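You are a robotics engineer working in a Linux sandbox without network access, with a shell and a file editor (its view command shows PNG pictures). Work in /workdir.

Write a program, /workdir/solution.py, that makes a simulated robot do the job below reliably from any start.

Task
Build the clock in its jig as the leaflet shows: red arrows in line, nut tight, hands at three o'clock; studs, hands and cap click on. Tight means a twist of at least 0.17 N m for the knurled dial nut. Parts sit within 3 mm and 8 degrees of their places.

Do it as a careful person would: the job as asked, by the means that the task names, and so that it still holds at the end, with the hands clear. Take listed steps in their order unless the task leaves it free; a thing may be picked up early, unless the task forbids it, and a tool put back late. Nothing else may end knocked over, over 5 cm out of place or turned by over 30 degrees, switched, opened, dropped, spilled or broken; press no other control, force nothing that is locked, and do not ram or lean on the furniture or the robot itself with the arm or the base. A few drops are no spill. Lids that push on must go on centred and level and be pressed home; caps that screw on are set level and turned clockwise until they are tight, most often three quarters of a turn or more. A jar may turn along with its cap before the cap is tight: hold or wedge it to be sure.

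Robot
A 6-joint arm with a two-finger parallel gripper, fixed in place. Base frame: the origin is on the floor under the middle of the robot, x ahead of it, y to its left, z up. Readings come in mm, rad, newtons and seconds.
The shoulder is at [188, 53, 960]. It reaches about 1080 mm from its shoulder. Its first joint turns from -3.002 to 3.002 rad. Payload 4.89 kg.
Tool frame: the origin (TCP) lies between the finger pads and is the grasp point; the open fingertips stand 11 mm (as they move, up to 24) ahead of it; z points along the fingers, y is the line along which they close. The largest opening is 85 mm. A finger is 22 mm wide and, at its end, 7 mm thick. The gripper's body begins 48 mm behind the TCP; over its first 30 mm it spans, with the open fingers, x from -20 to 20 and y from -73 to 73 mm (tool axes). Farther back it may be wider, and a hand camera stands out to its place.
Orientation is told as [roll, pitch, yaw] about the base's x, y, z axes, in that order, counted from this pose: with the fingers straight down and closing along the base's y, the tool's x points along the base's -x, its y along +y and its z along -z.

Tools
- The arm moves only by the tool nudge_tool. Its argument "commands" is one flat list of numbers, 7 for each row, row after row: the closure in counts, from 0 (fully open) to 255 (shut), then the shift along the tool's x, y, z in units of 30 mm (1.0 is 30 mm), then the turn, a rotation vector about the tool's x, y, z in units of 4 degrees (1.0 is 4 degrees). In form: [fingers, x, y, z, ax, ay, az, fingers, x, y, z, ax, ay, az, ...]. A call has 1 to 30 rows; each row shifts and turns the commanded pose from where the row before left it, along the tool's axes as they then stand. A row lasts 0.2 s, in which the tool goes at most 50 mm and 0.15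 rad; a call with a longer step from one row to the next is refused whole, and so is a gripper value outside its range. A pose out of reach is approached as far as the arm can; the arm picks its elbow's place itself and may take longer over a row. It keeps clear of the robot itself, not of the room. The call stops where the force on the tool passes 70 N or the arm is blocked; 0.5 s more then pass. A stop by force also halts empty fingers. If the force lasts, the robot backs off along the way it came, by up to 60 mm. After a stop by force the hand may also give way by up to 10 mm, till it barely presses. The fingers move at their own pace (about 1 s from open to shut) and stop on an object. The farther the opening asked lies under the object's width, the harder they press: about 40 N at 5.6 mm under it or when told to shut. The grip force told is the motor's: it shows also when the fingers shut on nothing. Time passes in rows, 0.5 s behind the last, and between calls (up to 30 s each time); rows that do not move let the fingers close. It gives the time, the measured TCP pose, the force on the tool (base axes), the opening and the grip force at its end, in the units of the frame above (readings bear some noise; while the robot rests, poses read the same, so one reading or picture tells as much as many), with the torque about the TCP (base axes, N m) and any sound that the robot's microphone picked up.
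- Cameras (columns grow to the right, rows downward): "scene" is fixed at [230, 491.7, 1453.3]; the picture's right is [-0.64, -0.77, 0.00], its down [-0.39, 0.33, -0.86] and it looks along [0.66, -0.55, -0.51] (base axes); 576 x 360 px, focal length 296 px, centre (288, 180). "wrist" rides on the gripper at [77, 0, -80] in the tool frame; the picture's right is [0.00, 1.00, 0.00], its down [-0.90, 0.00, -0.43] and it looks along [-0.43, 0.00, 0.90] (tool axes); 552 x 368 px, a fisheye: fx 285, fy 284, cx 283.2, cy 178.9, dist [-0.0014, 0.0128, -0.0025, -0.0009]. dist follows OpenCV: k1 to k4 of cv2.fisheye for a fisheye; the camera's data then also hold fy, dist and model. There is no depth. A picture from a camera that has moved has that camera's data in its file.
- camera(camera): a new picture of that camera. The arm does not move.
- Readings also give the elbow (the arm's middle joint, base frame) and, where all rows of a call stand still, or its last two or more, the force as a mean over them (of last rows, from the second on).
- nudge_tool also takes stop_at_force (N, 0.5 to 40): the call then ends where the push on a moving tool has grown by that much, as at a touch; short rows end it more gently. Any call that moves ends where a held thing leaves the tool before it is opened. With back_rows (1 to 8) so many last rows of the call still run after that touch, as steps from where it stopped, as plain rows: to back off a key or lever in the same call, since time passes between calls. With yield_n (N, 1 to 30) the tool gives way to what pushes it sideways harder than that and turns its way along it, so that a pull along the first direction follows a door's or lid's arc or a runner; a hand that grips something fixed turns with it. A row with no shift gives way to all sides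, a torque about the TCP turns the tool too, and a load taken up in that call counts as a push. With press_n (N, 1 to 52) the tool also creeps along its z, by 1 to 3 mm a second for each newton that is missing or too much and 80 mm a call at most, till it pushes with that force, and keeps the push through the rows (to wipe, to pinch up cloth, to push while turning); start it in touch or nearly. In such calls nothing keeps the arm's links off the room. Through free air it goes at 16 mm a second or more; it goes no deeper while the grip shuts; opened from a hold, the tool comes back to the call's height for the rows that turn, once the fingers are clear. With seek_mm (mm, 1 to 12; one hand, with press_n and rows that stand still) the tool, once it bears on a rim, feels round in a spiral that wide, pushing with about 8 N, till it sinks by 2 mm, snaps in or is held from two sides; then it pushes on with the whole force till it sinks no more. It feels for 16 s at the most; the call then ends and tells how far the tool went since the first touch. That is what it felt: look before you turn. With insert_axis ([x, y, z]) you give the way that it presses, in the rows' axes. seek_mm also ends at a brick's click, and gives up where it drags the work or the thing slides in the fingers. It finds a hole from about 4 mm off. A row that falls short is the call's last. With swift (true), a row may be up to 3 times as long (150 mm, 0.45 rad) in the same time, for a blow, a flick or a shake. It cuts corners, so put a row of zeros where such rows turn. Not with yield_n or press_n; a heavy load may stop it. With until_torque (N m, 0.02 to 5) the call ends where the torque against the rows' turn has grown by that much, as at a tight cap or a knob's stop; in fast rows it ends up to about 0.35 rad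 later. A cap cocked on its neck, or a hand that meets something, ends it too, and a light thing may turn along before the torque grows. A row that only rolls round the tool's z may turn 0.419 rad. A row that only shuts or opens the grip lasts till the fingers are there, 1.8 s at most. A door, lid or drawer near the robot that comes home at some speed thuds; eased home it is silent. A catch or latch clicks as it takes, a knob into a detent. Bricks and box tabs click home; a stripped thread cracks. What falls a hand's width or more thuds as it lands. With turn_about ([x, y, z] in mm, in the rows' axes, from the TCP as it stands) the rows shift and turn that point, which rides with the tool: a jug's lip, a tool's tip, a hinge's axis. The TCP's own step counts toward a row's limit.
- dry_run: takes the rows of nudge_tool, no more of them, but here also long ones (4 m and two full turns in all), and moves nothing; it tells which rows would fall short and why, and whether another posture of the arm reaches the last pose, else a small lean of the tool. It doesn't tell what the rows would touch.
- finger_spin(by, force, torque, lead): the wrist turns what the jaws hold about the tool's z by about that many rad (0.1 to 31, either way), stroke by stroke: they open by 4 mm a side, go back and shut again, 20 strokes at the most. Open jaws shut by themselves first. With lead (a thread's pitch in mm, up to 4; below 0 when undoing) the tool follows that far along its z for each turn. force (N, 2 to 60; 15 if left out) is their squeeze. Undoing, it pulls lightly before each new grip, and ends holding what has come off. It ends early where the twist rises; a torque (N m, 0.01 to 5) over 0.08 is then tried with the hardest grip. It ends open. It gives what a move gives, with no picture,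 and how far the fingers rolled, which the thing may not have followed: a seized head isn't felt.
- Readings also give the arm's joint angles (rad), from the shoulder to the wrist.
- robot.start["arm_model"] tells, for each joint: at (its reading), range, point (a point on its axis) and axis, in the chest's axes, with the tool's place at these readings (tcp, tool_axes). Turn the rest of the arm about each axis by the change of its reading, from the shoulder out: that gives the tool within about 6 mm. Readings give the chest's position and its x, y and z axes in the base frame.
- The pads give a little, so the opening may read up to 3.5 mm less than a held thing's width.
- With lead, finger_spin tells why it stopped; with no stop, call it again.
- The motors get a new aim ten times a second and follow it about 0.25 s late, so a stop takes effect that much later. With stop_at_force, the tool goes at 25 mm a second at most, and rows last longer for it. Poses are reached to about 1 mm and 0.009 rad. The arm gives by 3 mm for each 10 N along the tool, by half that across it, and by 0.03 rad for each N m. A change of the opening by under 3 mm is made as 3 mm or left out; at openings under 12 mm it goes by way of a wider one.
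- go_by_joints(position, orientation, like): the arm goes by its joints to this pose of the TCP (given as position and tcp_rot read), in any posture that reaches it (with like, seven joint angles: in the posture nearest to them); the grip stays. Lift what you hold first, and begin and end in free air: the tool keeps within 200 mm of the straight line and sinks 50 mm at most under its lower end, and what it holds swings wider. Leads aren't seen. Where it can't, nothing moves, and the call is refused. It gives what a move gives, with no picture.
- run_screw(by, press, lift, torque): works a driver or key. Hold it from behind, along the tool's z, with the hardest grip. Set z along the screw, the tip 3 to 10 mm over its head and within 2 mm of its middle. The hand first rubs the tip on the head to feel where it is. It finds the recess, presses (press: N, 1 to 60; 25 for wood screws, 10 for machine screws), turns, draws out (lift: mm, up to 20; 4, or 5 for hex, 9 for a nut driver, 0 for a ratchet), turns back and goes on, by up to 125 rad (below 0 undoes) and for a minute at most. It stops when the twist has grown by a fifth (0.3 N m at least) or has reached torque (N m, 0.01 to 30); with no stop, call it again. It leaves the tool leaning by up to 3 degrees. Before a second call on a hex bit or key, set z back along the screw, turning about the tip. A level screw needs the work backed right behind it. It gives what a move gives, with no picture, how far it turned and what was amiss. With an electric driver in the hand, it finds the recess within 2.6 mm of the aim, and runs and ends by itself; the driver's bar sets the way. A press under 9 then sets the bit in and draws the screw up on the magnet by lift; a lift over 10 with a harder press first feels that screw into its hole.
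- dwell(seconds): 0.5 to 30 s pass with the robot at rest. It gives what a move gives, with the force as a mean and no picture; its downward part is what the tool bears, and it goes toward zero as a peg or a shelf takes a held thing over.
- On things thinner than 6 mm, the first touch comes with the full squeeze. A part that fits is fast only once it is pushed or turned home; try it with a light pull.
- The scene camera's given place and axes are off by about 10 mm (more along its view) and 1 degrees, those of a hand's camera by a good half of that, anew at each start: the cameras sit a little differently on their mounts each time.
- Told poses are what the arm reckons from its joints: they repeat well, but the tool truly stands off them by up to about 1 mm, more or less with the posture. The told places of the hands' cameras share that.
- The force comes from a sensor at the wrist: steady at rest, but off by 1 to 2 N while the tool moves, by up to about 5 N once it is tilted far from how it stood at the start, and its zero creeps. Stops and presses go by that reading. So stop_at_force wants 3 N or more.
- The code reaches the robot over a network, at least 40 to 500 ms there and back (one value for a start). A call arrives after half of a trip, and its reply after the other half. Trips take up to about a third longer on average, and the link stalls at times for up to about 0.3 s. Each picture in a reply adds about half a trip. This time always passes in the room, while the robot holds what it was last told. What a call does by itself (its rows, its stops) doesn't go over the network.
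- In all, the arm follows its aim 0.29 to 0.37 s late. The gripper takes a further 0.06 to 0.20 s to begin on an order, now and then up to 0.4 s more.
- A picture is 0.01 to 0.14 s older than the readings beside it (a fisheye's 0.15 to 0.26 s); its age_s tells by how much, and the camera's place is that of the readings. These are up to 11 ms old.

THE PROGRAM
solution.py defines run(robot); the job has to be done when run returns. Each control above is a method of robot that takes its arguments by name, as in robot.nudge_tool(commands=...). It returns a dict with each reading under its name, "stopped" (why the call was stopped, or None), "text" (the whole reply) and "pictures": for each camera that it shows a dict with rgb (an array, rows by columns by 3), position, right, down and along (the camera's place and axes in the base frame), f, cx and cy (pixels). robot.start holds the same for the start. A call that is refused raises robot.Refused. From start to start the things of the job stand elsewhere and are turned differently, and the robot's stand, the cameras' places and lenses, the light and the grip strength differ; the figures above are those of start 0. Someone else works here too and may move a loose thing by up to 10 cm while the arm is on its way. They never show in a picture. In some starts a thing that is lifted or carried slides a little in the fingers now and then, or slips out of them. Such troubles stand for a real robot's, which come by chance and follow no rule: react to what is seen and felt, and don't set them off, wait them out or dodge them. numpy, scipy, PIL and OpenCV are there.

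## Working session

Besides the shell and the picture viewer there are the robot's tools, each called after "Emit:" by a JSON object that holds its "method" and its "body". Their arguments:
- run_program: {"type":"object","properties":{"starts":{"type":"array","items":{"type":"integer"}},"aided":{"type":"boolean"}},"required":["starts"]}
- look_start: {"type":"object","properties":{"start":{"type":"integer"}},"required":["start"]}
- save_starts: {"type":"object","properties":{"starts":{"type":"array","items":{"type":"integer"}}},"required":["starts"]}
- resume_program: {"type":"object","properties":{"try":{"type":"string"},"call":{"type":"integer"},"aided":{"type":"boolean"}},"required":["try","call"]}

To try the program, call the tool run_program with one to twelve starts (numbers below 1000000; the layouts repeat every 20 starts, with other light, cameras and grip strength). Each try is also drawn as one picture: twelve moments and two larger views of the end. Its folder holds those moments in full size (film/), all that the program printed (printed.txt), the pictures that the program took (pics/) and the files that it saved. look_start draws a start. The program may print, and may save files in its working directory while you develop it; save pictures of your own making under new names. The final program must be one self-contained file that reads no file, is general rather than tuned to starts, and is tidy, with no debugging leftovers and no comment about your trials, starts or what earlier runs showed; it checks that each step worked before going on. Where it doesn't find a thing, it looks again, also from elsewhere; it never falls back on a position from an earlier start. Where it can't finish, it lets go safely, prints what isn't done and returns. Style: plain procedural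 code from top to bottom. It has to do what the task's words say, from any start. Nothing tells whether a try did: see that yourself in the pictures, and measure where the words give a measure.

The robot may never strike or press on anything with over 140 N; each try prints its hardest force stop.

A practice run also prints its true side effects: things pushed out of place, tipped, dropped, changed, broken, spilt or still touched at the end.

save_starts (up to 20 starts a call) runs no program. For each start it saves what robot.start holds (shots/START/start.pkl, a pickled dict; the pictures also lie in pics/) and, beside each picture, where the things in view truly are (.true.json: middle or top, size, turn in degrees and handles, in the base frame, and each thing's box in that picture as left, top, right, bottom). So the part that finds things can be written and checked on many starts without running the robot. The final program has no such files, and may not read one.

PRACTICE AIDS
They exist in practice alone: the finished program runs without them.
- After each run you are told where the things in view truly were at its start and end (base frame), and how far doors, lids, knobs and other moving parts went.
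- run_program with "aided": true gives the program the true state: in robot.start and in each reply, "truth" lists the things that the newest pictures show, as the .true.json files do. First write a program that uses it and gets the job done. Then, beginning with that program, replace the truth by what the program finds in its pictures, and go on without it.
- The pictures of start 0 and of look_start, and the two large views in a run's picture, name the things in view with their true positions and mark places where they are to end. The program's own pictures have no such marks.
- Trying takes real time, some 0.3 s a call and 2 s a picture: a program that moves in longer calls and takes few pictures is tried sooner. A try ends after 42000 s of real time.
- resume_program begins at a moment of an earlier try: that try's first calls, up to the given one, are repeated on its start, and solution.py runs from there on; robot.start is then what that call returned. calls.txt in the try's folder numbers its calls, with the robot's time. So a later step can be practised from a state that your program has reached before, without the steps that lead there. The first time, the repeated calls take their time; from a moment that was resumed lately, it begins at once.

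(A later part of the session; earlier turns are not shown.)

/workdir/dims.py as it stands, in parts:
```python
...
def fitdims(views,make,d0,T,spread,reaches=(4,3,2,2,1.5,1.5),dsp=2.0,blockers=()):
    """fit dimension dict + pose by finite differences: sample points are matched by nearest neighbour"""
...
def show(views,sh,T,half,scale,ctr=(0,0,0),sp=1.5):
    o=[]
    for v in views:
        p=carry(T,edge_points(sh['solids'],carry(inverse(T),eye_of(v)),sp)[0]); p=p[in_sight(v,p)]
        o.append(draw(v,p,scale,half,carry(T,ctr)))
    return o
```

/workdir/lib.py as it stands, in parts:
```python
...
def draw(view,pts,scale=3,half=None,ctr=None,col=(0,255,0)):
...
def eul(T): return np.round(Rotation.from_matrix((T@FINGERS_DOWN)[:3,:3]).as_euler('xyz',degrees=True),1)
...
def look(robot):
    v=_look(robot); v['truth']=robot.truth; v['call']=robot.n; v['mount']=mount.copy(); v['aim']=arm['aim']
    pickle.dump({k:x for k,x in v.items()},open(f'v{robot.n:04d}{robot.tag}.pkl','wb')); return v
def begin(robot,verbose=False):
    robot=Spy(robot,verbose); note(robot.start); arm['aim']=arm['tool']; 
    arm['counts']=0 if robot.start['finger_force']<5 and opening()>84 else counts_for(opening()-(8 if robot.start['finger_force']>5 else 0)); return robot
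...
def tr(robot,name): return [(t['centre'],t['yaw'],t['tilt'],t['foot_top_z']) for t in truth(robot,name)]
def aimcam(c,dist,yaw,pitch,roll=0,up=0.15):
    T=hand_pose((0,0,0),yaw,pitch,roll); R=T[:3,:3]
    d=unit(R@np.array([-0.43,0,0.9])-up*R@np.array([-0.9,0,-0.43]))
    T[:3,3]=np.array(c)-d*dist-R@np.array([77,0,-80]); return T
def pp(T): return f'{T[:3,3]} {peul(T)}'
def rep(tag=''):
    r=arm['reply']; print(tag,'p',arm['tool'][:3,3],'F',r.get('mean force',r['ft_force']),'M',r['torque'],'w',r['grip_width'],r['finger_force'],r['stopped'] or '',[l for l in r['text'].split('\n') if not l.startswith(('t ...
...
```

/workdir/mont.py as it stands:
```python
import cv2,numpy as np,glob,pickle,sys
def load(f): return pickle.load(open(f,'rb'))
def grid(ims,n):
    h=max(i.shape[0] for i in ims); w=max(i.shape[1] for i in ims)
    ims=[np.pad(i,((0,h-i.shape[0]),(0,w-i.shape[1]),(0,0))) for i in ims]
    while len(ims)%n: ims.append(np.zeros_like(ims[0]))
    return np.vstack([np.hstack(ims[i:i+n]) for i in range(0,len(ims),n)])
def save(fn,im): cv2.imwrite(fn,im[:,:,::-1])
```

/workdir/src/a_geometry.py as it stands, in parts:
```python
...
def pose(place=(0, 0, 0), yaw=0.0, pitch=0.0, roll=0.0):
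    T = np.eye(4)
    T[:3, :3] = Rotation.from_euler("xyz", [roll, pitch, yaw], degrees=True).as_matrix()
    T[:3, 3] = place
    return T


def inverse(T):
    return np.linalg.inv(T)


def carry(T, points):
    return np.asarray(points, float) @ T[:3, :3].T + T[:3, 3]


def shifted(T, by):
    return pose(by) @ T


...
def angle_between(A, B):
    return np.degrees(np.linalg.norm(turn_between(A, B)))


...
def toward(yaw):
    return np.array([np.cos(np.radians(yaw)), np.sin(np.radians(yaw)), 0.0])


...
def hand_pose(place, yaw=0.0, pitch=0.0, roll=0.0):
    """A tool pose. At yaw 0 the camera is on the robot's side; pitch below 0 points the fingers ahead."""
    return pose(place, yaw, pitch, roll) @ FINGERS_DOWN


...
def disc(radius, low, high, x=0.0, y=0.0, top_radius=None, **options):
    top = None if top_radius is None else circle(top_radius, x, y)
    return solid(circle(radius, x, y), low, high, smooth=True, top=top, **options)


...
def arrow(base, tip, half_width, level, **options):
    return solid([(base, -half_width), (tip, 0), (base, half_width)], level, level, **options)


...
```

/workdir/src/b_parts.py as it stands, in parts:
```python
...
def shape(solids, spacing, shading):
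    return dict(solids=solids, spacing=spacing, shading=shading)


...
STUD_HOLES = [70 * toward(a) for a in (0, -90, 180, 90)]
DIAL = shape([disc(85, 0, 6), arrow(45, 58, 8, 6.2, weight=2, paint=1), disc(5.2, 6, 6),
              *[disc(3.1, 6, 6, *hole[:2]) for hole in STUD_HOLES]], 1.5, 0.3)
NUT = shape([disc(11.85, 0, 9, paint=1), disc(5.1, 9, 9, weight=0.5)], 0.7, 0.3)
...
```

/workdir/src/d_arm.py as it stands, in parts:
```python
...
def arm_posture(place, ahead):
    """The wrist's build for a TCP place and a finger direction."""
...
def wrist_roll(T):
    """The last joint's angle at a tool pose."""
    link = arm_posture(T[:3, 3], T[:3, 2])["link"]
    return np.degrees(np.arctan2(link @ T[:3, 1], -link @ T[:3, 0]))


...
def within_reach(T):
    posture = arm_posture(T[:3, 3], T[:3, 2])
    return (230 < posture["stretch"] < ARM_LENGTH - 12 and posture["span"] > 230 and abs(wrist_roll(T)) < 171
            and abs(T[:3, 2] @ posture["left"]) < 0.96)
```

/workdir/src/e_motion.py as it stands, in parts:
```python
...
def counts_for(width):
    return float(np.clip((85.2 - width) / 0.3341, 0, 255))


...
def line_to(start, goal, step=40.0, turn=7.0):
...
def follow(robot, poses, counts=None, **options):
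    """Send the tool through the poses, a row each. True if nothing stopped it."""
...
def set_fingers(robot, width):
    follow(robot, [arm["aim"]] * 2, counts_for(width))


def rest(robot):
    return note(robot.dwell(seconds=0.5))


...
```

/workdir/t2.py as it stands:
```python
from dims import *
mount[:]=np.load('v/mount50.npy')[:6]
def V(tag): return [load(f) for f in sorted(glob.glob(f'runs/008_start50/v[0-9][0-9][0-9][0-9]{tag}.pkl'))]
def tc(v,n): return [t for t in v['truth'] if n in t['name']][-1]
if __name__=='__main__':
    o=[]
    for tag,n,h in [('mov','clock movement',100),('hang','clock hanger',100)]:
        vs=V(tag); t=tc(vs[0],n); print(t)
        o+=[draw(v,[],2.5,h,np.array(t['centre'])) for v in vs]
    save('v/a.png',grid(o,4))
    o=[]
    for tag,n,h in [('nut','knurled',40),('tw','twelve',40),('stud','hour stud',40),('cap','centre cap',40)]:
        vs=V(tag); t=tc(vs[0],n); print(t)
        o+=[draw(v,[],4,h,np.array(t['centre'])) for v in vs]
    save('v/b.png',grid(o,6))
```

Emit:
{"method": "run_program", "body": {"starts": [50], "aided": true}}

```text
start 50: the program ran to its end; ended at 139 s after 100 calls; force stops 0; side effects: none; picture: runs/010_start50/film.png
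truly, at the start (base frame, mm): clock movement middle [474.0, -530.0, 768.0], turned -70.0 degrees; clock hanger middle [639.0, -280.0, 745.0], turned -37.0 degrees; poured dial middle [481.0, 37.0, 771.0], turned -34.0 degrees; knurled dial nut middle [429.0, -182.0, 744.0], turned 78.0 degrees; twelve stud middle [424.0, -325.0, 747.0], turned -114.0 degrees; hour stud middle [648.0, -558.0, 747.0], turned 123.0 degrees; hour stud middle [709.0, -396.0, 747.0], turned -50.0 degrees; hour stud middle [414.0, -379.0, 747.0], turned 147.0 degrees; short hour hand middle [610.0, -418.0, 759.0], turned -87.0 degrees; long minute hand middle [622.0, -494.0, 759.0], turned -87.0 degrees; centre cap middle [506.0, -356.0, 745.0], turned -109.0 degrees; dial rest middle [481.0, 37.0, 754.0], turned -59.0 degrees; clock leaflet middle [848.0, -54.0, 873.0], turned -100.0 degrees
truly, at the end (base frame, mm): clock movement middle [560.0, -150.0, 776.0], turned -90.0 degrees; clock hanger middle [580.0, -151.0, 759.0], turned -92.0 degrees; poured dial middle [481.0, 37.0, 771.0], turned -34.0 degrees; knurled dial nut middle [429.0, -182.0, 744.0], turned 78.0 degrees; twelve stud middle [424.0, -325.0, 747.0], turned -114.0 degrees; hour stud middle [648.0, -558.0, 747.0], turned 123.0 degrees; hour stud middle [709.0, -396.0, 747.0], turned -50.0 degrees; hour stud middle [414.0, -379.0, 747.0], turned 147.0 degrees; short hour hand middle [610.0, -418.0, 759.0], turned -87.0 degrees; long minute hand middle [622.0, -494.0, 759.0], turned -87.0 degrees; clock leaflet middle [848.0, -54.0, 873.0], turned -100.0 degrees; clock parts board middle [600.0, -425.0, 753.0], turned -87.0 degrees
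 36.7  
held [ 0.29  0.23 28.82] [-179.8   -0.  -180. ] [-0.96 -0.29 29.54] [-179.4    0.3 -179.9] 0.6813655923588883
above [-0.39 -1.61 13.46] [-0.1 -0.1 -0.1]
set p [ 559.2 -150.2  785. ] F [0.5, -0.2, 1.2] M [0.15, 0.05, 0.03] w 55.9 36.6 stopped in row 5: the force on the tool changed by as much as was asked; the commanded pose now lies on the row's line, as far along as the tool got ["stopped in row 5: the force on the tool changed by as much as was asked; the commanded pose now lies on the row's line, as far along as the tool got"]
in [ 0.19 -1.2   6.41] [-0.1 -0.2 -0.1]
open p [ 558.3 -149.6  784.9] F [0.29, -0.99, 0.9] M [0.22, -0.03, 0.0] w 68.1 0.0  
mov in jig [-0.36 -0.4  -0.63] [0.2 0.3 0.1] 0.7062755749801345 [([560.0, -150.0, 776.0], -90.0, 0, [748.0, 805.0])]
hanger [ 625.76 -297.31  745.43] [  0.6 -23.9  52.9] 0.6379943711520087
down p [ 630.8 -290.2  770.1] F [-1.29, -1.75, 0.15] M [0.16, -0.23, -0.01] w 36.1 0.2  
grip p [ 630.8 -290.2  770.1] F [-1.27, -1.53, 0.32] M [0.17, -0.21, -0.01] w 23.9 31.7  
lifted p [ 630.25 -289.96  859.56] F [-1.42, -2.19, -0.6] M [0.29, -0.23, 0.01] w 23.9 30.9  
held [17.92 -0.44 19.06] [-179.9    0.1  180. ] [17.75 -0.58 19.4 ] [-179.9    0.2 -179.4] 0.6441208852673367
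above [-0.83 -0.06 42.64] [-0.1 -0.   0.4]
set p [ 576.4 -149.   810.1] F [0.6, -0.7, -0.3] M [0.09, 0.09, 0.02] w 23.9 30.9  
in [-0.71  0.25 24.66] [-0.1 -0.1  0.4]
set p [ 576.4 -149.1  804.3] F [1.0, -0.4, -0.1] M [0.07, 0.11, 0.02] w 23.9 30.7  
in [-0.79  0.38 19.26] [-0.1 -0.1  0.4]
set p [ 576.4 -149.   803.7] F [0.7, -0.5, 0.6] M [0.08, 0.04, 0.02] w 23.9 30.9 stopped in row 3: the force on the tool changed by as much as was asked; the commanded pose now lies on the row's line, as far along as the tool got ["stopped in row 3: the force on the tool changed by as much as was asked; the commanded pose now lies on the row's line, as far along as the tool got"]
in [-0.91  0.28 18.63] [-0.1 -0.   0.4]
set p [ 576.4 -149.   803.7] F [0.2, -0.4, 1.0] M [0.07, 0.03, 0.03] w 23.9 31.1 stopped in row 3: the force on the tool changed by as much as was asked; the commanded pose now lies on the row's line, as far along as the tool got ["stopped in row 3: the force on the tool changed by as much as was asked; the commanded pose now lies on the row's line, as far along as the tool got"]
in [-0.69  0.25 18.35] [-0.1 -0.1 -0.1]
hanger in jig [-0.14  0.55  0.76] [-0.2 -0.5 -1.7] 0.710903573670878 [([580.0, -151.0, 759.0], -92.0, 0, [749.0, 768.0])]
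```

```bash
cd /workdir && cat $(ls -d runs/* | tail -1)/printed.txt
```

```text
jig [ 559.65 -149.92  748.81] [ 0.1  0.1 -0.3] 0.8145141049054426
mov [ 473.98 -529.36  739.88] [ 0.   0.  19.4] 0.7916855436844106
down p [ 474.3 -529.4  768.5] F [-0.24, -0.13, 1.06] M [0.01, -0.03, 0.01] w 72.5 0.1  
grip p [ 474.3 -529.4  768.7] F [-0.27, -0.09, 1.51] M [0.07, -0.05, 0.01] w 55.9 36.7  
lifted p [ 474.05 -529.75  848.77] F [-0.25, -0.11, -0.89] M [0.0, -0.03, 0.0] w 55.9 36.7  
held [ 0.29  0.23 28.82] [-179.8   -0.  -180. ] [-0.96 -0.29 29.54] [-179.4    0.3 -179.9] 0.6813655923588883
above [-0.39 -1.61 13.46] [-0.1 -0.1 -0.1]
set p [ 559.2 -150.2  785. ] F [0.5, -0.2, 1.2] M [0.15, 0.05, 0.03] w 55.9 36.6 stopped in row 5: the force on the tool changed by as much as was asked; the commanded pose now lies on the row's line, as far along as the tool got ["stopped in row 5: the force on the tool changed by as much as was asked; the commanded pose now lies on the row's line, as far along as the tool got"]
in [ 0.19 -1.2   6.41] [-0.1 -0.2 -0.1]
open p [ 558.3 -149.6  784.9] F [0.29, -0.99, 0.9] M [0.22, -0.03, 0.0] w 68.1 0.0  
mov in jig [-0.36 -0.4  -0.63] [0.2 0.3 0.1] 0.7062755749801345 [([560.0, -150.0, 776.0], -90.0, 0, [748.0, 805.0])]
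hanger [ 625.76 -297.31  745.43] [  0.6 -23.9  52.9] 0.6379943711520087
down p [ 630.8 -290.2  770.1] F [-1.29, -1.75, 0.15] M [0.16, -0.23, -0.01] w 36.1 0.2  
grip p [ 630.8 -290.2  770.1] F [-1.27, -1.53, 0.32] M [0.17, -0.21, -0.01] w 23.9 31.7  
lifted p [ 630.25 -289.96  859.56] F [-1.42, -2.19, -0.6] M [0.29, -0.23, 0.01] w 23.9 30.9  
held [17.92 -0.44 19.06] [-179.9    0.1  180. ] [17.75 -0.58 19.4 ] [-179.9    0.2 -179.4] 0.6441208852673367
above [-0.83 -0.06 42.64] [-0.1 -0.   0.4]
set p [ 576.4 -149.   810.1] F [0.6, -0.7, -0.3] M [0.09, 0.09, 0.02] w 23.9 30.9  
in [-0.71  0.25 24.66] [-0.1 -0.1  0.4]
set p [ 576.4 -149.1  804.3] F [1.0, -0.4, -0.1] M [0.07, 0.11, 0.02] w 23.9 30.7  
in [-0.79  0.38 19.26] [-0.1 -0.1  0.4]
set p [ 576.4 -149.   803.7] F [0.7, -0.5, 0.6] M [0.08, 0.04, 0.02] w 23.9 30.9 stopped in row 3: the force on the tool changed by as much as was asked; the commanded pose now lies on the row's line, as far along as the tool got ["stopped in row 3: the force on the tool changed by as much as was asked; the commanded pose now lies on the row's line, as far along as the tool got"]
in [-0.91  0.28 18.63] [-0.1 -0.   0.4]
set p [ 576.4 -149.   803.7] F [0.2, -0.4, 1.0] M [0.07, 0.03, 0.03] w 23.9 31.1 stopped in row 3: the force on the tool changed by as much as was asked; the commanded pose now lies on the row's line, as far along as the tool got ["stopped in row 3: the force on the tool changed by as much as was asked; the commanded pose now lies on the row's line, as far along as the tool got"]
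in [-0.69  0.25 18.35] [-0.1 -0.1 -0.1]
hanger in jig [-0.14  0.55  0.76] [-0.2 -0.5 -1.7] 0.710903573670878 [([580.0, -151.0, 759.0], -92.0, 0, [749.0, 768.0])]
```

```bash
cd /workdir && cat > t3.py <<'EOF'
from t2 import *
vs=[load(f) for f in sorted(glob.glob('runs/010_start50/v*dial.pkl'))]
def dial(R,h,ab,at,aw,rc,rs,rd): return shape([disc(R,0,h),arrow(ab,at,aw,h+.2,weight=2),disc(rc,h,h),*[disc(rs,h,h,*(rd*toward(a))[:2]) for a in (0,90,180,270)]],1,.5)
sh,T=fitdims(vs,dial,dict(R=85,h=6,ab=45,at=58,aw=7,rc=5.2,rs=3.1,rd=70),pose((481,37,768),56),[2,2,1,.1,.1,2])
o=show(vs[:2],sh,T,160,2.5,(0,0,6),2)
o2=[draw(v,[],6,30,carry(T,c)) for v in vs[:2] for c in [(0,0,6),(70,0,6)]]
save('v/a.png',grid([np.hstack(o),np.hstack(o2)],1))
EOF
python3 t3.py
```

```text
{'R': 84.94, 'h': 6.2, 'ab': 44.55, 'at': 56.25, 'aw': 6.17, 'rc': 5.12, 'rs': 3.32, 'rd': 70.17} 
 pose [480.64  37.26 768.05] [ 0.06  0.03 55.09] support 0.85
```

View /workdir/v/a.png

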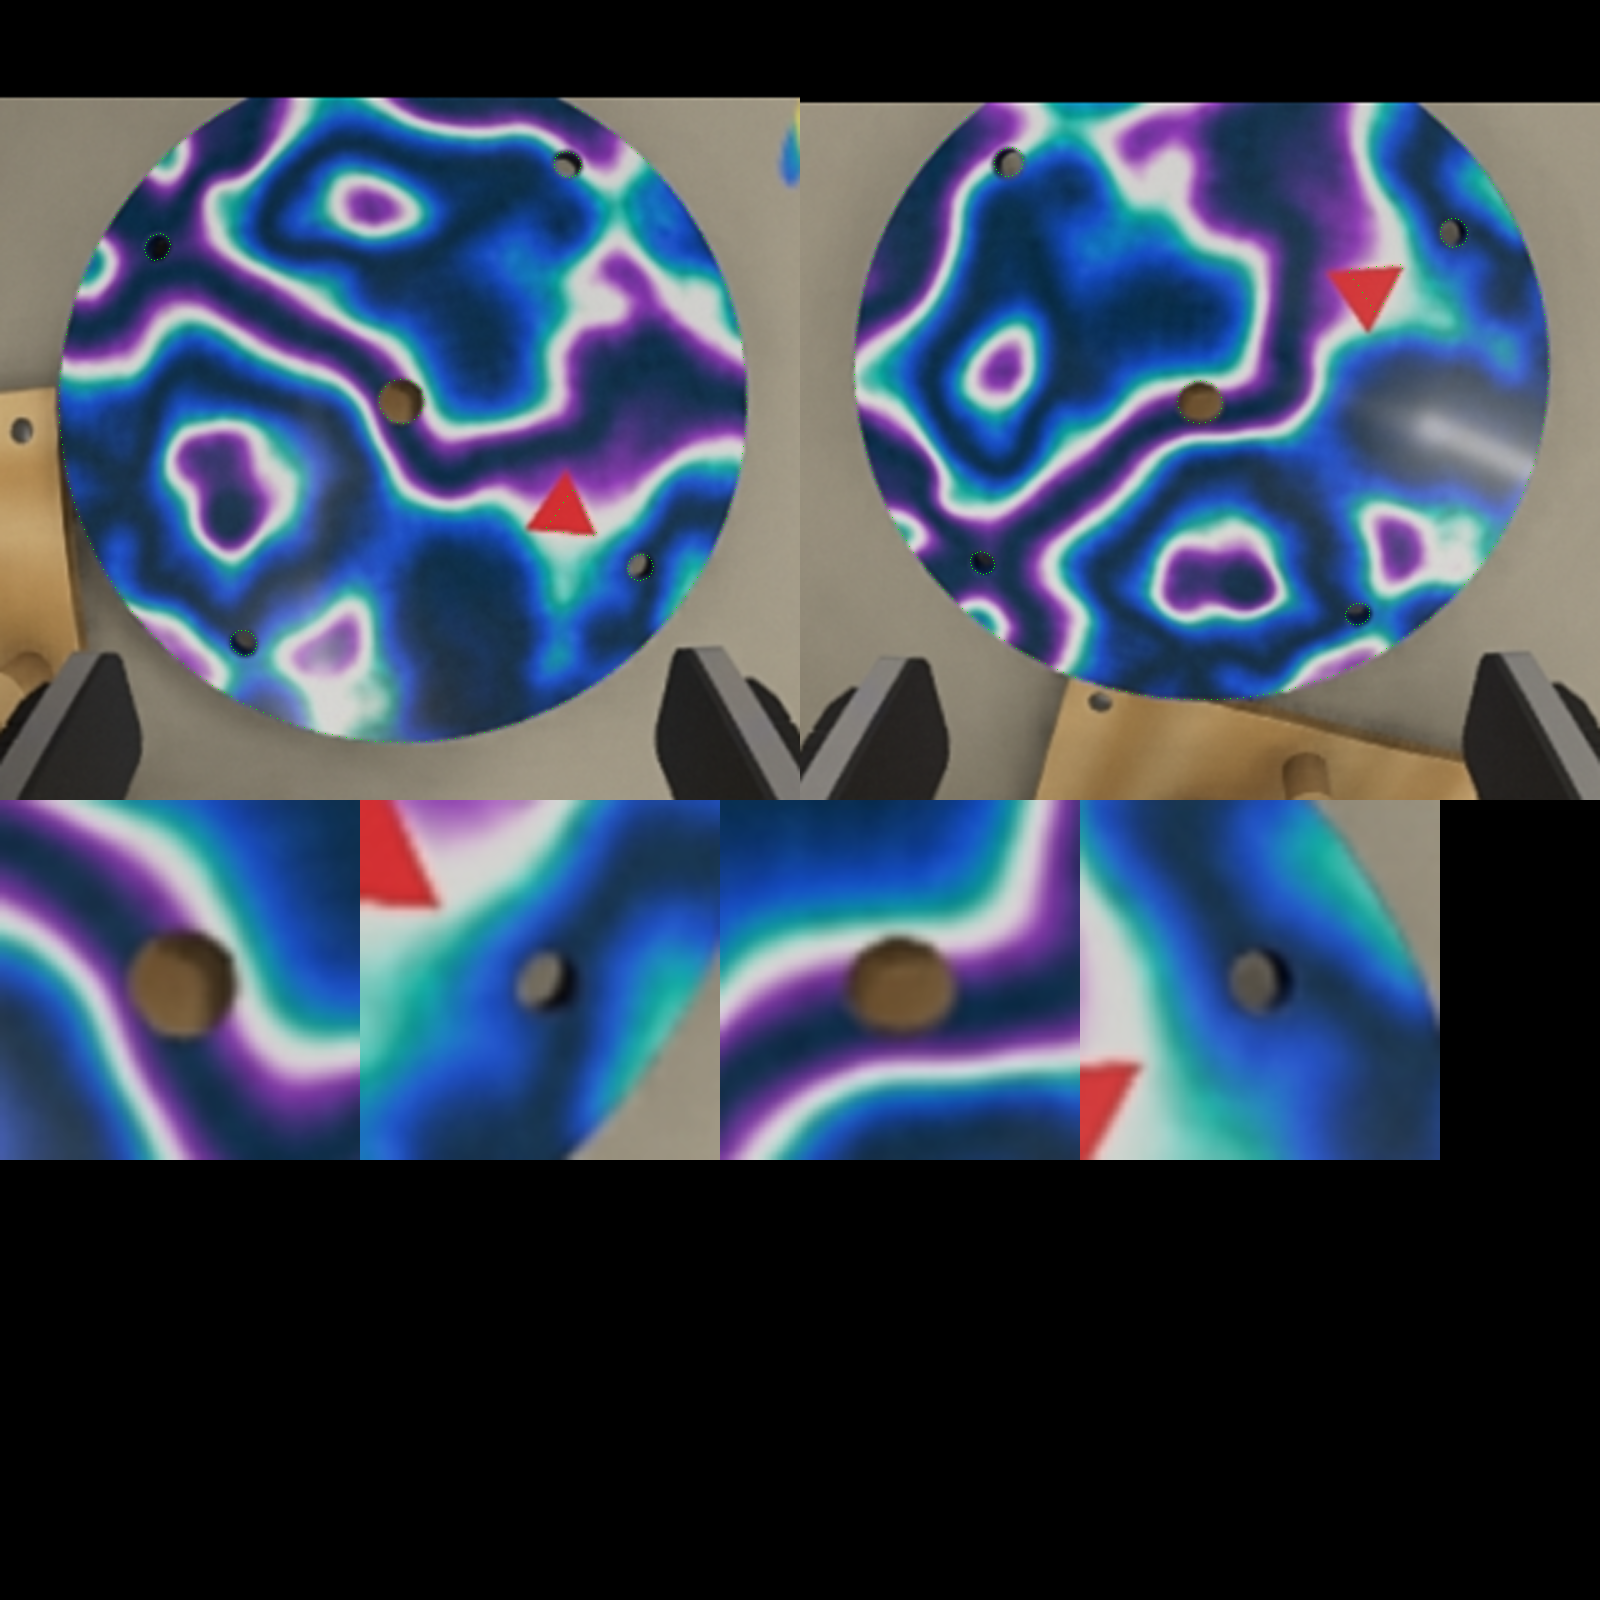

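```bash
cd /workdir && sed -i 's/arrow(45, 58, 8, 6.2, weight=2, paint=1), disc(5.2, 6, 6)/arrow(44.5, 56.3, 6.2, 6.3, weight=2, paint=1), disc(5.15, 6, 6)/; s/disc(3.1, 6, 6, \*hole/disc(3.3, 6, 6, *hole/' src/b_parts.py && cat > solution.py <<'EOF'
import sys; sys.path.insert(0,'/workdir')
from lib import *
def run(robot):
    robot=begin(robot)
    go(robot,hand_pose((480,250,1000),0)); set_fingers(robot,6)
    for W,az,e in [((560,330),150,15),((560,330),150,8),((560,330),125,8),((560,330),110,15),((560,330),90,15),((560,330),90,25),((560,330),170,8)]:
        T=hand_pose((0,0,0),az+180,90-e); T[:3,3]=np.array([*W,940])+242*T[:3,2]
        if not within_reach(T): print('no',az,e,wrist_roll(T)); continue
        go(robot,shifted(T,(0,0,40))); go(robot,T); rest(robot); arm['aim']=arm['tool']; F0=np.array(arm['reply']['mean force']); M0=np.array(arm['reply']['torque'])
        ok=go(robot,shifted(T,(0,0,-170)),step=4,stop_at_force=4); r=arm['reply']; txt=r['stopped']; r=rest(robot); F=r['mean force']-F0
        p=arm_posture(arm['tool'][:3,3],arm['tool'][:3,2])
        print(az,e,'tcp %.1f W %.1f bend %.1f uz %.2f'%(arm['tool'][2,3]-740,p['wrist'][2]-740,p['bend'][2]-740,p['link'][2]),'F',F,'M',r['torque']-M0,eul(arm['tool'])-eul(T),(txt or '')[:70])
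        go(robot,shifted(T,(0,0,40)))
EOF
```

```text
(no output)
```

Emit:
{"method": "run_program", "body": {"starts": [50], "aided": true}}

```text
start 50: the program ran to its end; ended at 86 s after 41 calls; force stops 0; side effects: none; picture: runs/011_start50/film.png
truly, at the start (base frame, mm): clock movement middle [474.0, -530.0, 768.0], turned -70.0 degrees; clock hanger middle [639.0, -280.0, 745.0], turned -37.0 degrees; poured dial middle [481.0, 37.0, 771.0], turned -34.0 degrees; knurled dial nut middle [429.0, -182.0, 744.0], turned 78.0 degrees; twelve stud middle [424.0, -325.0, 747.0], turned -114.0 degrees; hour stud middle [648.0, -558.0, 747.0], turned 123.0 degrees; hour stud middle [709.0, -396.0, 747.0], turned -50.0 degrees; hour stud middle [414.0, -379.0, 747.0], turned 147.0 degrees; short hour hand middle [610.0, -418.0, 759.0], turned -87.0 degrees; long minute hand middle [622.0, -494.0, 759.0], turned -87.0 degrees; centre cap middle [506.0, -356.0, 745.0], turned -109.0 degrees; dial rest middle [481.0, 37.0, 754.0], turned -59.0 degrees; clock leaflet middle [848.0, -54.0, 873.0], turned -100.0 degrees
truly, at the end (base frame, mm): clock movement middle [474.0, -530.0, 768.0], turned -70.0 degrees; clock hanger middle [639.0, -280.0, 745.0], turned -37.0 degrees; poured dial middle [481.0, 37.0, 771.0], turned -34.0 degrees; knurled dial nut middle [429.0, -182.0, 744.0], turned 78.0 degrees; twelve stud middle [424.0, -325.0, 747.0], turned -114.0 degrees; hour stud middle [648.0, -558.0, 747.0], turned 123.0 degrees; hour stud middle [414.0, -379.0, 747.0], turned 147.0 degrees; short hour hand middle [610.0, -418.0, 759.0], turned -87.0 degrees; long minute hand middle [622.0, -494.0, 759.0], turned -87.0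 degrees
150 15 tcp 29.1 W 92.2 bend 184.3 uz -0.92 F [-0.18  0.05  0.36] M [-0.02  0.04  0.04] [ 0.2 -0.1  0.3] stopped in row 29: the force on the tool changed by as much as was ask
150 8 tcp 39.9 W 74.8 bend 172.3 uz -0.97 F [0.08 0.22 0.19] M [0.01 0.07 0.04] [ 0.  -0.3 -0.2] stopped in row 4: the force on the tool changed by as much as was aske
125 8 tcp 40.9 W 73.7 bend 161.3 uz -0.88 F [-0.35  0.55  0.46] M [-0.07 -0.02 -0.01] [1.3 0.2 1.4] stopped in row 4: the force on the tool changed by as much as was aske
no 110 15 91.93046153681492
90 15 tcp 98.1 W 160.0 bend 79.5 uz 0.81 F [ 0.03  0.   -0.49] M [ 0.08 -0.01 -0.03] [2.3 0.2 1.9] stopped in row 17: the arm was blocked (forearm on something outside);
90 25 tcp 39.8 W 140.8 bend 78.9 uz 0.62 F [-0.3   0.65 -0.05] M [ 0.05 -0.04 -0.08] [1.4 0.3 0.9] stopped in row 21: the arm was blocked (forearm on something outside);
170 8 tcp 40.4 W 75.3 bend 173.9 uz -0.99 F [-0.41  0.51  0.  ] M [-0.04 -0.01  0.07] [ 0.4 -0.3  0.2] stopped in row 4: the force on the tool changed by as much as was aske
```

```bash
cd /workdir
cat >> lib.py <<'EOF'
def views(robot,c,dist,ops):
    o=[]
    for op in ops: go(robot,aimcam(c,dist,*op)); o.append(look(robot))
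    return o
def align(robot,goal,n=2):
    for i in range(n+1):
        v=look(robot)
        if (gap(arm['tool'],goal)<.45 and angle_between(arm['tool'],goal)<.4) or i==n: break
        arm['aim']=arm['tool']; go(robot,goal)
    return v
def scene(robot,name):
    save(name+'.png',robot.camera(camera='scene')['pictures']['scene']['rgb'])
EOF
cat > solution.py <<'EOF'
import sys; sys.path.insert(0,'/workdir')
from lib import *
def run(robot):
    robot=begin(robot); mount[:]=np.load('/workdir/v/mount50.npy')[:6]
    S=pose((559.3,-150.3,768.6),-0.3); D=pose((480.64,37.26,768.05),55.1)
    phi,s,e=70,-1,25
    G=np.eye(4); G[:3,:3]=np.array([(0,-s,0),(0,0,s),(-1,0,0)]).T; G[:3,3]=(89,0,3)
    def about(p,a): return pose(p)@pose(pitch=-a)@pose(-np.array(p))
    Dp=D@pose(yaw=phi)
    def tool(th): return Dp@about((-48,0,0),th)@about((75,0,3),e-th)@G
    for T in (tool(0),tool(e),S@pose(yaw=phi)@about((0,0,0),7)@G): print(within_reach(T),wrist_roll(T),arm_posture(T[:3,3],T[:3,2]))
    go(robot,shifted(arm['aim'],(0,0,100))); set_fingers(robot,22); A=tool(0)@pose((0,0,-40)); go(robot,shifted(A,(0,0,150))); go(robot,A); robot.tag='a'; align(robot,A)
    go(robot,tool(0),step=5,stop_at_force=4); look(robot); rep('in')
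    follow(robot,[tool(t) for t in np.arange(2,13,2)]); look(robot); rep('12'); print(tr(robot,'dial'))
    set_fingers(robot,0); look(robot); rep('shut'); print(tr(robot,'dial'))
    follow(robot,[tool(t) for t in np.linspace(14,e,6)]); look(robot); rep('25'); print(tr(robot,'dial'))
    H=inverse(G)@pose(yaw=-phi)
    go(robot,shifted(arm['aim'],(0,0,70))); v=look(robot); rep('up'); print(tr(robot,'dial'),pp(v['tool']@H))
    T,q=fit([v],DIAL,v['tool']@H,[2,2,2,1,1,1]); print(pp(T),q)
    def at(h,th): return shifted(S,(0,0,h))@pose(yaw=phi)@about((0,0,0),th)@G
    go(robot,at(90,25)); go(robot,at(60,7)); v=align(robot,at(42,7)); rep('above'); print(tr(robot,'dial'),pp(v['tool']@H)); scene(robot,'s1')
    T,q=fit([v],DIAL,v['tool']@H,[2,2,2,1,1,1]); print(pp(T),q)
    go(robot,at(13.5,7),step=3,stop_at_force=4); v=look(robot); rep('down'); print(tr(robot,'dial'),pp(inverse(S)@v['tool']@H))
EOF
```

```text
(no output)
```

Emit:
{"method": "resume_program", "body": {"try": "010_start50", "call": 100, "aided": true}}

```text
start 50: the program ran to its end; ended at 180 s after 41 calls; force stops 0; side effects: clock dial is still touched; picture: runs/012_start50/film.png
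truly, at the start (base frame, mm): clock movement middle [474.0, -530.0, 768.0], turned -70.0 degrees; clock hanger middle [639.0, -280.0, 745.0], turned -37.0 degrees; poured dial middle [481.0, 37.0, 771.0], turned -34.0 degrees; knurled dial nut middle [429.0, -182.0, 744.0], turned 78.0 degrees; twelve stud middle [424.0, -325.0, 747.0], turned -114.0 degrees; hour stud middle [648.0, -558.0, 747.0], turned 123.0 degrees; hour stud middle [709.0, -396.0, 747.0], turned -50.0 degrees; hour stud middle [414.0, -379.0, 747.0], turned 147.0 degrees; short hour hand middle [610.0, -418.0, 759.0], turned -87.0 degrees; long minute hand middle [622.0, -494.0, 759.0], turned -87.0 degrees; centre cap middle [506.0, -356.0, 745.0], turned -109.0 degrees; dial rest middle [481.0, 37.0, 754.0], turned -59.0 degrees; clock leaflet middle [848.0, -54.0, 873.0], turned -100.0 degrees
truly, at the end (base frame, mm): clock movement middle [559.0, -151.0, 777.0], turned -90.0 degrees; clock hanger middle [580.0, -151.0, 759.0], turned -91.0 degrees; poured dial middle [558.0, -153.0, 794.0], turned -90.0 degrees; knurled dial nut middle [429.0, -182.0, 744.0], turned 78.0 degrees; twelve stud middle [424.0, -325.0, 747.0], turned -114.0 degrees; hour stud middle [648.0, -558.0, 747.0], turned 123.0 degrees; hour stud middle [414.0, -379.0, 747.0], turned 147.0 degrees; short hour hand middle [610.0, -418.0, 759.0], turned -87.0 degrees; long minute hand middle [622.0, -494.0, 759.0], turned -87.0 degrees; centre cap middle [506.0, -356.0, 745.0], turned -109.0 degrees; dial rest middle [481.0, 38.0, 754.0], turned -59.0 degrees; clock leaflet middle [848.0, -54.0, 873.0], turned -100.0 degrees; clock parts board middle [600.0, -425.0, 753.0], turned -87.0 degrees
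: array([-0.48,  0.87,  0.  ]), 'span': np.float64(377.8718997077581), 'stretch': np.float64(275.7848544916818)}
True -18.78168973043585 {'wrist': array([311.46, 277.98, 930.94]), 'bend': array([226.18, 234.67, 901.76]), 'forearm_end': array([286.85, 115.19, 901.76]), 'link': array([0.85, 0.43, 0.29]), 'left': array([-0.45,  0.89,  0.  ]), 'span': np.float64(374.8389521389777), 'stretch': np.float64(261.00138206335834)}
True 73.59311929949213 {'wrist': array([673.15, 157.48, 811.92]), 'bend': array([642.61, 156.32, 907.13]), 'forearm_end': array([647.71,  22.42, 907.13]), 'link': array([ 0.31,  0.01, -0.95]), 'left': array([-0.04,  1.  ,  0.  ]), 'span': np.float64(633.054333525155), 'stretch': np.float64(590.5119636974257)}
in p [430.07 108.99 777.4 ] F [5.65, -3.84, -0.93] M [0.13, 0.33, -0.19] w 22.1 0.1  
12 p [432.05 106.66 803.19] F [5.33, -4.85, -1.79] M [0.15, 0.3, -0.15] w 22.3 0.6  
[([482.0, 35.0, 779.0], -34.0, 9, [758.0, 799.0]), ([429.0, -182.0, 744.0], 78.0, 0, [740.0, 749.0]), ([481.0, 37.0, 754.0], -59.0, 0, [740.0, 768.0])]
shut p [432.03 106.71 803.94] F [6.2, -5.57, 2.11] M [-0.14, 0.1, -0.15] w 8.5 38.2  
[([484.0, 33.0, 781.0], -34.0, 13, [754.0, 808.0]), ([429.0, -182.0, 744.0], 78.0, 0, [740.0, 749.0]), ([481.0, 38.0, 754.0], -59.0, 0, [740.0, 768.0])]
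25 p [437.28  98.05 829.19] F [5.42, -4.06, -2.71] M [0.14, 0.32, -0.21] w 6.0 37.2  
[([486.0, 29.0, 789.0], -33.0, 25, [740.0, 839.0]), ([429.0, -182.0, 744.0], 78.0, 0, [740.0, 749.0]), ([481.0, 38.0, 754.0], -59.0, 0, [740.0, 768.0])]
up p [436.76  98.65 898.99] F [5.06, -4.36, -1.96] M [0.33, 0.42, -0.14] w 6.0 37.0  
[([486.0, 30.0, 860.0], -33.0, 25, [811.0, 909.0]), ([429.0, -182.0, 744.0], 78.0, 0, [740.0, 749.0]), ([481.0, 38.0, 754.0], -59.0, 0, [740.0, 768.0])] [482.44  33.72 858.65] [23.7 -8.4 53.4]
[485.    30.54 857.8 ] [23.7 -8.7 53.2] 0.8577866789218267
above p [590.13 -67.87 824.01] F [8.6, -2.84, -1.69] M [0.11, 0.25, -1.19] w 6.0 37.6  
[([558.0, -154.0, 813.0], -90.0, 7, [796.0, 829.0]), ([429.0, -182.0, 744.0], 78.0, 0, [740.0, 749.0]), ([481.0, 38.0, 754.0], -59.0, 0, [740.0, 768.0])] [ 559.38 -150.31  810.28] [ 6.5 -2.4 -0.6]
[ 558.57 -153.93  810.45] [ 6.8 -2.7 -0.6] 0.8168469449609836
down p [590.41 -66.75 804.33] F [9.44, -2.13, -1.42] M [0.09, 0.27, -1.21] w 6.0 36.6  
[([558.0, -153.0, 794.0], -90.0, 7, [777.0, 810.0]), ([429.0, -182.0, 744.0], 78.0, 0, [740.0, 749.0]), ([481.0, 38.0, 754.0], -59.0, 0, [740.0, 768.0])] [ 0.37  1.11 22.04] [ 6.5 -2.4 -0.3]
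```

```bash
cd /workdir && d=$(ls -d runs/* | tail -1); ls $d; cut -c1-330 $d/printed.txt
```

```text
calls.txt
film
film.png
log.txt
pics
printed.txt
s1.png
solution.py
v0006a.pkl
v0009a.pkl
v0012a.pkl
v0015a.pkl
v0018a.pkl
v0021a.pkl
v0024a.pkl
v0027a.pkl
v0031a.pkl
v0034a.pkl
v0037a.pkl
v0041a.pkl
True -14.215020870916696 {'wrist': array([304.1 , 288.44, 879.24]), 'bend': array([218.83, 241.19, 856.98]), 'forearm_end': array([283.77, 123.98, 856.98]), 'link': array([0.85, 0.47, 0.22]), 'left': array([-0.48,  0.87,  0.  ]), 'span': np.float64(377.8718997077581), 'stretch': np.float64(275.7848544916818)}
True -18.78168973043585 {'wrist': array([311.46, 277.98, 930.94]), 'bend': array([226.18, 234.67, 901.76]), 'forearm_end': array([286.85, 115.19, 901.76]), 'link': array([0.85, 0.43, 0.29]), 'left': array([-0.45,  0.89,  0.  ]), 'span': np.float64(374.8389521389777), 'stretch': np.float64(261.00138206335834)}
True 73.59311929949213 {'wrist': array([673.15, 157.48, 811.92]), 'bend': array([642.61, 156.32, 907.13]), 'forearm_end': array([647.71,  22.42, 907.13]), 'link': array([ 0.31,  0.01, -0.95]), 'left': array([-0.04,  1.  ,  0.  ]), 'span': np.float64(633.054333525155), 'stretch': np.float64(590.5119636974257)}
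in p [430.07 108.99 777.4 ] F [5.65, -3.84, -0.93] M [0.13, 0.33, -0.19] w 22.1 0.1  
12 p [432.05 106.66 803.19] F [5.33, -4.85, -1.79] M [0.15, 0.3, -0.15] w 22.3 0.6  
[([482.0, 35.0, 779.0], -34.0, 9, [758.0, 799.0]), ([429.0, -182.0, 744.0], 78.0, 0, [740.0, 749.0]), ([481.0, 37.0, 754.0], -59.0, 0, [740.0, 768.0])]
shut p [432.03 106.71 803.94] F [6.2, -5.57, 2.11] M [-0.14, 0.1, -0.15] w 8.5 38.2  
[([484.0, 33.0, 781.0], -34.0, 13, [754.0, 808.0]), ([429.0, -182.0, 744.0], 78.0, 0, [740.0, 749.0]), ([481.0, 38.0, 754.0], -59.0, 0, [740.0, 768.0])]
25 p [437.28  98.05 829.19] F [5.42, -4.06, -2.71] M [0.14, 0.32, -0.21] w 6.0 37.2  
[([486.0, 29.0, 789.0], -33.0, 25, [740.0, 839.0]), ([429.0, -182.0, 744.0], 78.0, 0, [740.0, 749.0]), ([481.0, 38.0, 754.0], -59.0, 0, [740.0, 768.0])]
up p [436.76  98.65 898.99] F [5.06, -4.36, -1.96] M [0.33, 0.42, -0.14] w 6.0 37.0  
[([486.0, 30.0, 860.0], -33.0, 25, [811.0, 909.0]), ([429.0, -182.0, 744.0], 78.0, 0, [740.0, 749.0]), ([481.0, 38.0, 754.0], -59.0, 0, [740.0, 768.0])] [482.44  33.72 858.65] [23.7 -8.4 53.4]
[485.    30.54 857.8 ] [23.7 -8.7 53.2] 0.8577866789218267
above p [590.13 -67.87 824.01] F [8.6, -2.84, -1.69] M [0.11, 0.25, -1.19] w 6.0 37.6  
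[([558.0, -154.0, 813.0], -90.0, 7, [796.0, 829.0]), ([429.0, -182.0, 744.0], 78.0, 0, [740.0, 749.0]), ([481.0, 38.0, 754.0], -59.0, 0, [740.0, 768.0])] [ 559.38 -150.31  810.28] [ 6.5 -2.4 -0.6]
[ 558.57 -153.93  810.45] [ 6.8 -2.7 -0.6] 0.8168469449609836
down p [590.41 -66.75 804.33] F [9.44, -2.13, -1.42] M [0.09, 0.27, -1.21] w 6.0 36.6  
[([558.0, -153.0, 794.0], -90.0, 7, [777.0, 810.0]), ([429.0, -182.0, 744.0], 78.0, 0, [740.0, 749.0]), ([481.0, 38.0, 754.0], -59.0, 0, [740.0, 768.0])] [ 0.37  1.11 22.04] [ 6.5 -2.4 -0.3]
```

```bash
cd /workdir && cat > t3.py <<'EOF'
from dims import *
mount[:]=np.load('v/mount50.npy')[:6]
vs=[load(f'runs/012_start50/v00{n}a.pkl') for n in (15,37,41)]
save('v/a.png',grid([draw(v,[],1.4) for v in vs]+[cv2.resize(cv2.imread('runs/012_start50/s1.png')[150:330,180:450,::-1],None,fx=2.8,fy=2.8)],2))
EOF
python3 t3.py; sed -n 128,142p runs/012_start50/calls.txt; tail -3 runs/012_start50/calls.txt
```

```text
128 169.0 s nudge_tool
129 170.4 s nudge_tool
130 171.5 s dwell
131 171.6 s camera
132 172.6 s nudge_tool
133 173.7 s dwell
134 173.8 s camera
135 174.7 s nudge_tool
136 175.8 s dwell
137 175.9 s camera
138 176.0 s camera
139 178.6 s nudge_tool
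140 179.7 s dwell
141 179.8 s camera
139 178.6 s nudge_tool
140 179.7 s dwell
141 179.8 s camera
```

View /workdir/v/a.png

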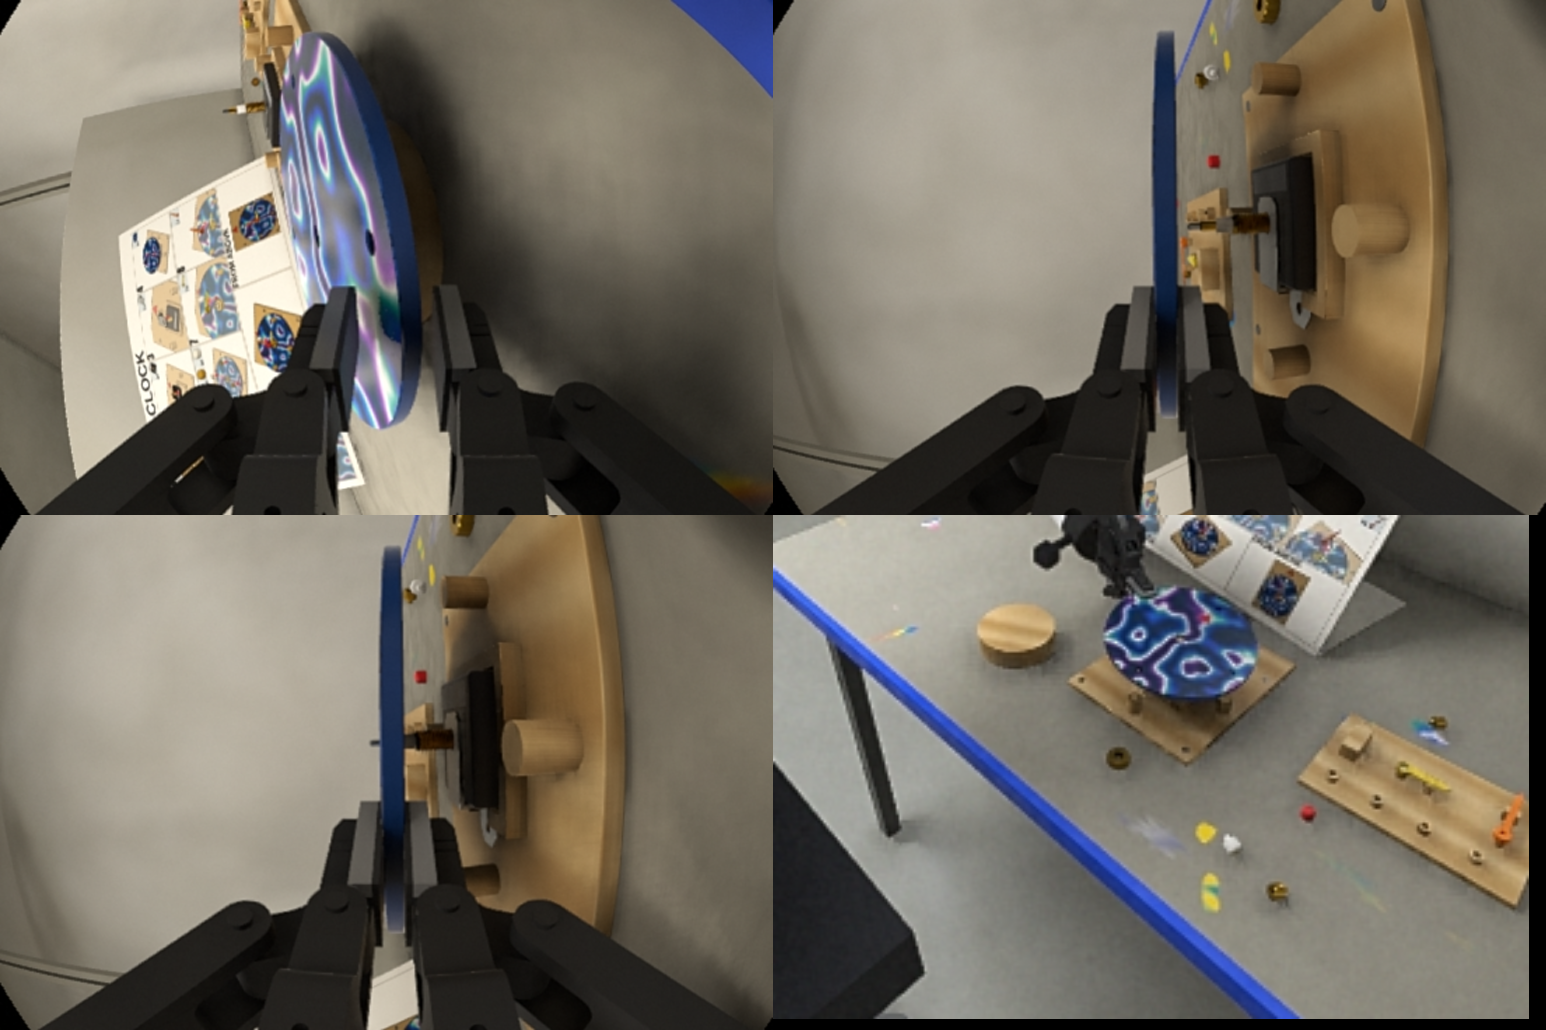

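```bash
cd /workdir && cat >> lib.py <<'EOF'
_tr=tr
def tr(robot,name): return [(t['centre'],t['yaw'],t['tilt']) for t in robot.truth if name in t['name'] and not (name=='dial' and t['name']!='poured dial')]
def about(p,a): return pose(p)@pose(pitch=-a)@pose(-np.array(p))
EOF
cat > solution.py <<'EOF'
import sys; sys.path.insert(0,'/workdir')
from lib import *
def run(robot):
    robot=begin(robot); mount[:]=np.load('/workdir/v/mount50.npy')[:6]; arm['counts']=255
    S=pose((559.3,-150.3,768.6),-0.3)
    phi,s,e=70,-1,25
    G=np.eye(4); G[:3,:3]=np.array([(0,-s,0),(0,0,s),(-1,0,0)]).T; G[:3,3]=(89,0,3)
    H=inverse(G)@pose(yaw=-phi)
    v=look(robot); T,q=fit([v],DIAL,v['tool']@H,[4,4,2,1,1,1]); H=inverse(v['tool'])@T; print(pp(T),q)
    def at(h,th): return shifted(S,(0,0,h))@pose(yaw=phi)@about((0,0,0),th)@pose(yaw=-phi)@inverse(H)
    v=align(robot,at(42,7)); rep('above'); print(tr(robot,'dial'),pp(inverse(S)@v['tool']@H))
    for h in (22,13.5):
        go(robot,at(h,7),step=2,stop_at_force=4); rep('down'); v=look(robot); print(tr(robot,'dial'),pp(inverse(S)@v['tool']@H),tr(robot,'movement'))
    T0=arm['aim']; m=carry(T0,(0,0,16)); side=toward(phi+90)
    set_fingers(robot,14); look(robot); print('open',tr(robot,'dial'))
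    m1=carry(S,toward(phi)*77+[0,0,3])
    def rel(k):
        R=np.eye(4); R[:3,:3]=Rotation.from_rotvec(-side*np.radians(18*k)).as_matrix()
        return pose(m+(m1-m)*k)@R@pose(-m)@T0
    for k in (.25,.5,.75,1):
        follow(robot,line_to(arm['aim'],rel(k),3,2),counts_for(14+8*k)); look(robot); rep(k); print(tr(robot,'dial'))
    go(robot,arm['aim']@pose((0,0,-40)),step=8); go(robot,shifted(arm['aim'],(0,0,90))); set_fingers(robot,85)
    D,q=fit(views(robot,S[:3,3],190,[(-70,0),(0,10),(70,0)]),DIAL,S,[2,2,2,2,2,4]); print('dial',pp(inverse(S)@D),q,tr(robot,'dial'))
EOF
```

```text
(no output)
```

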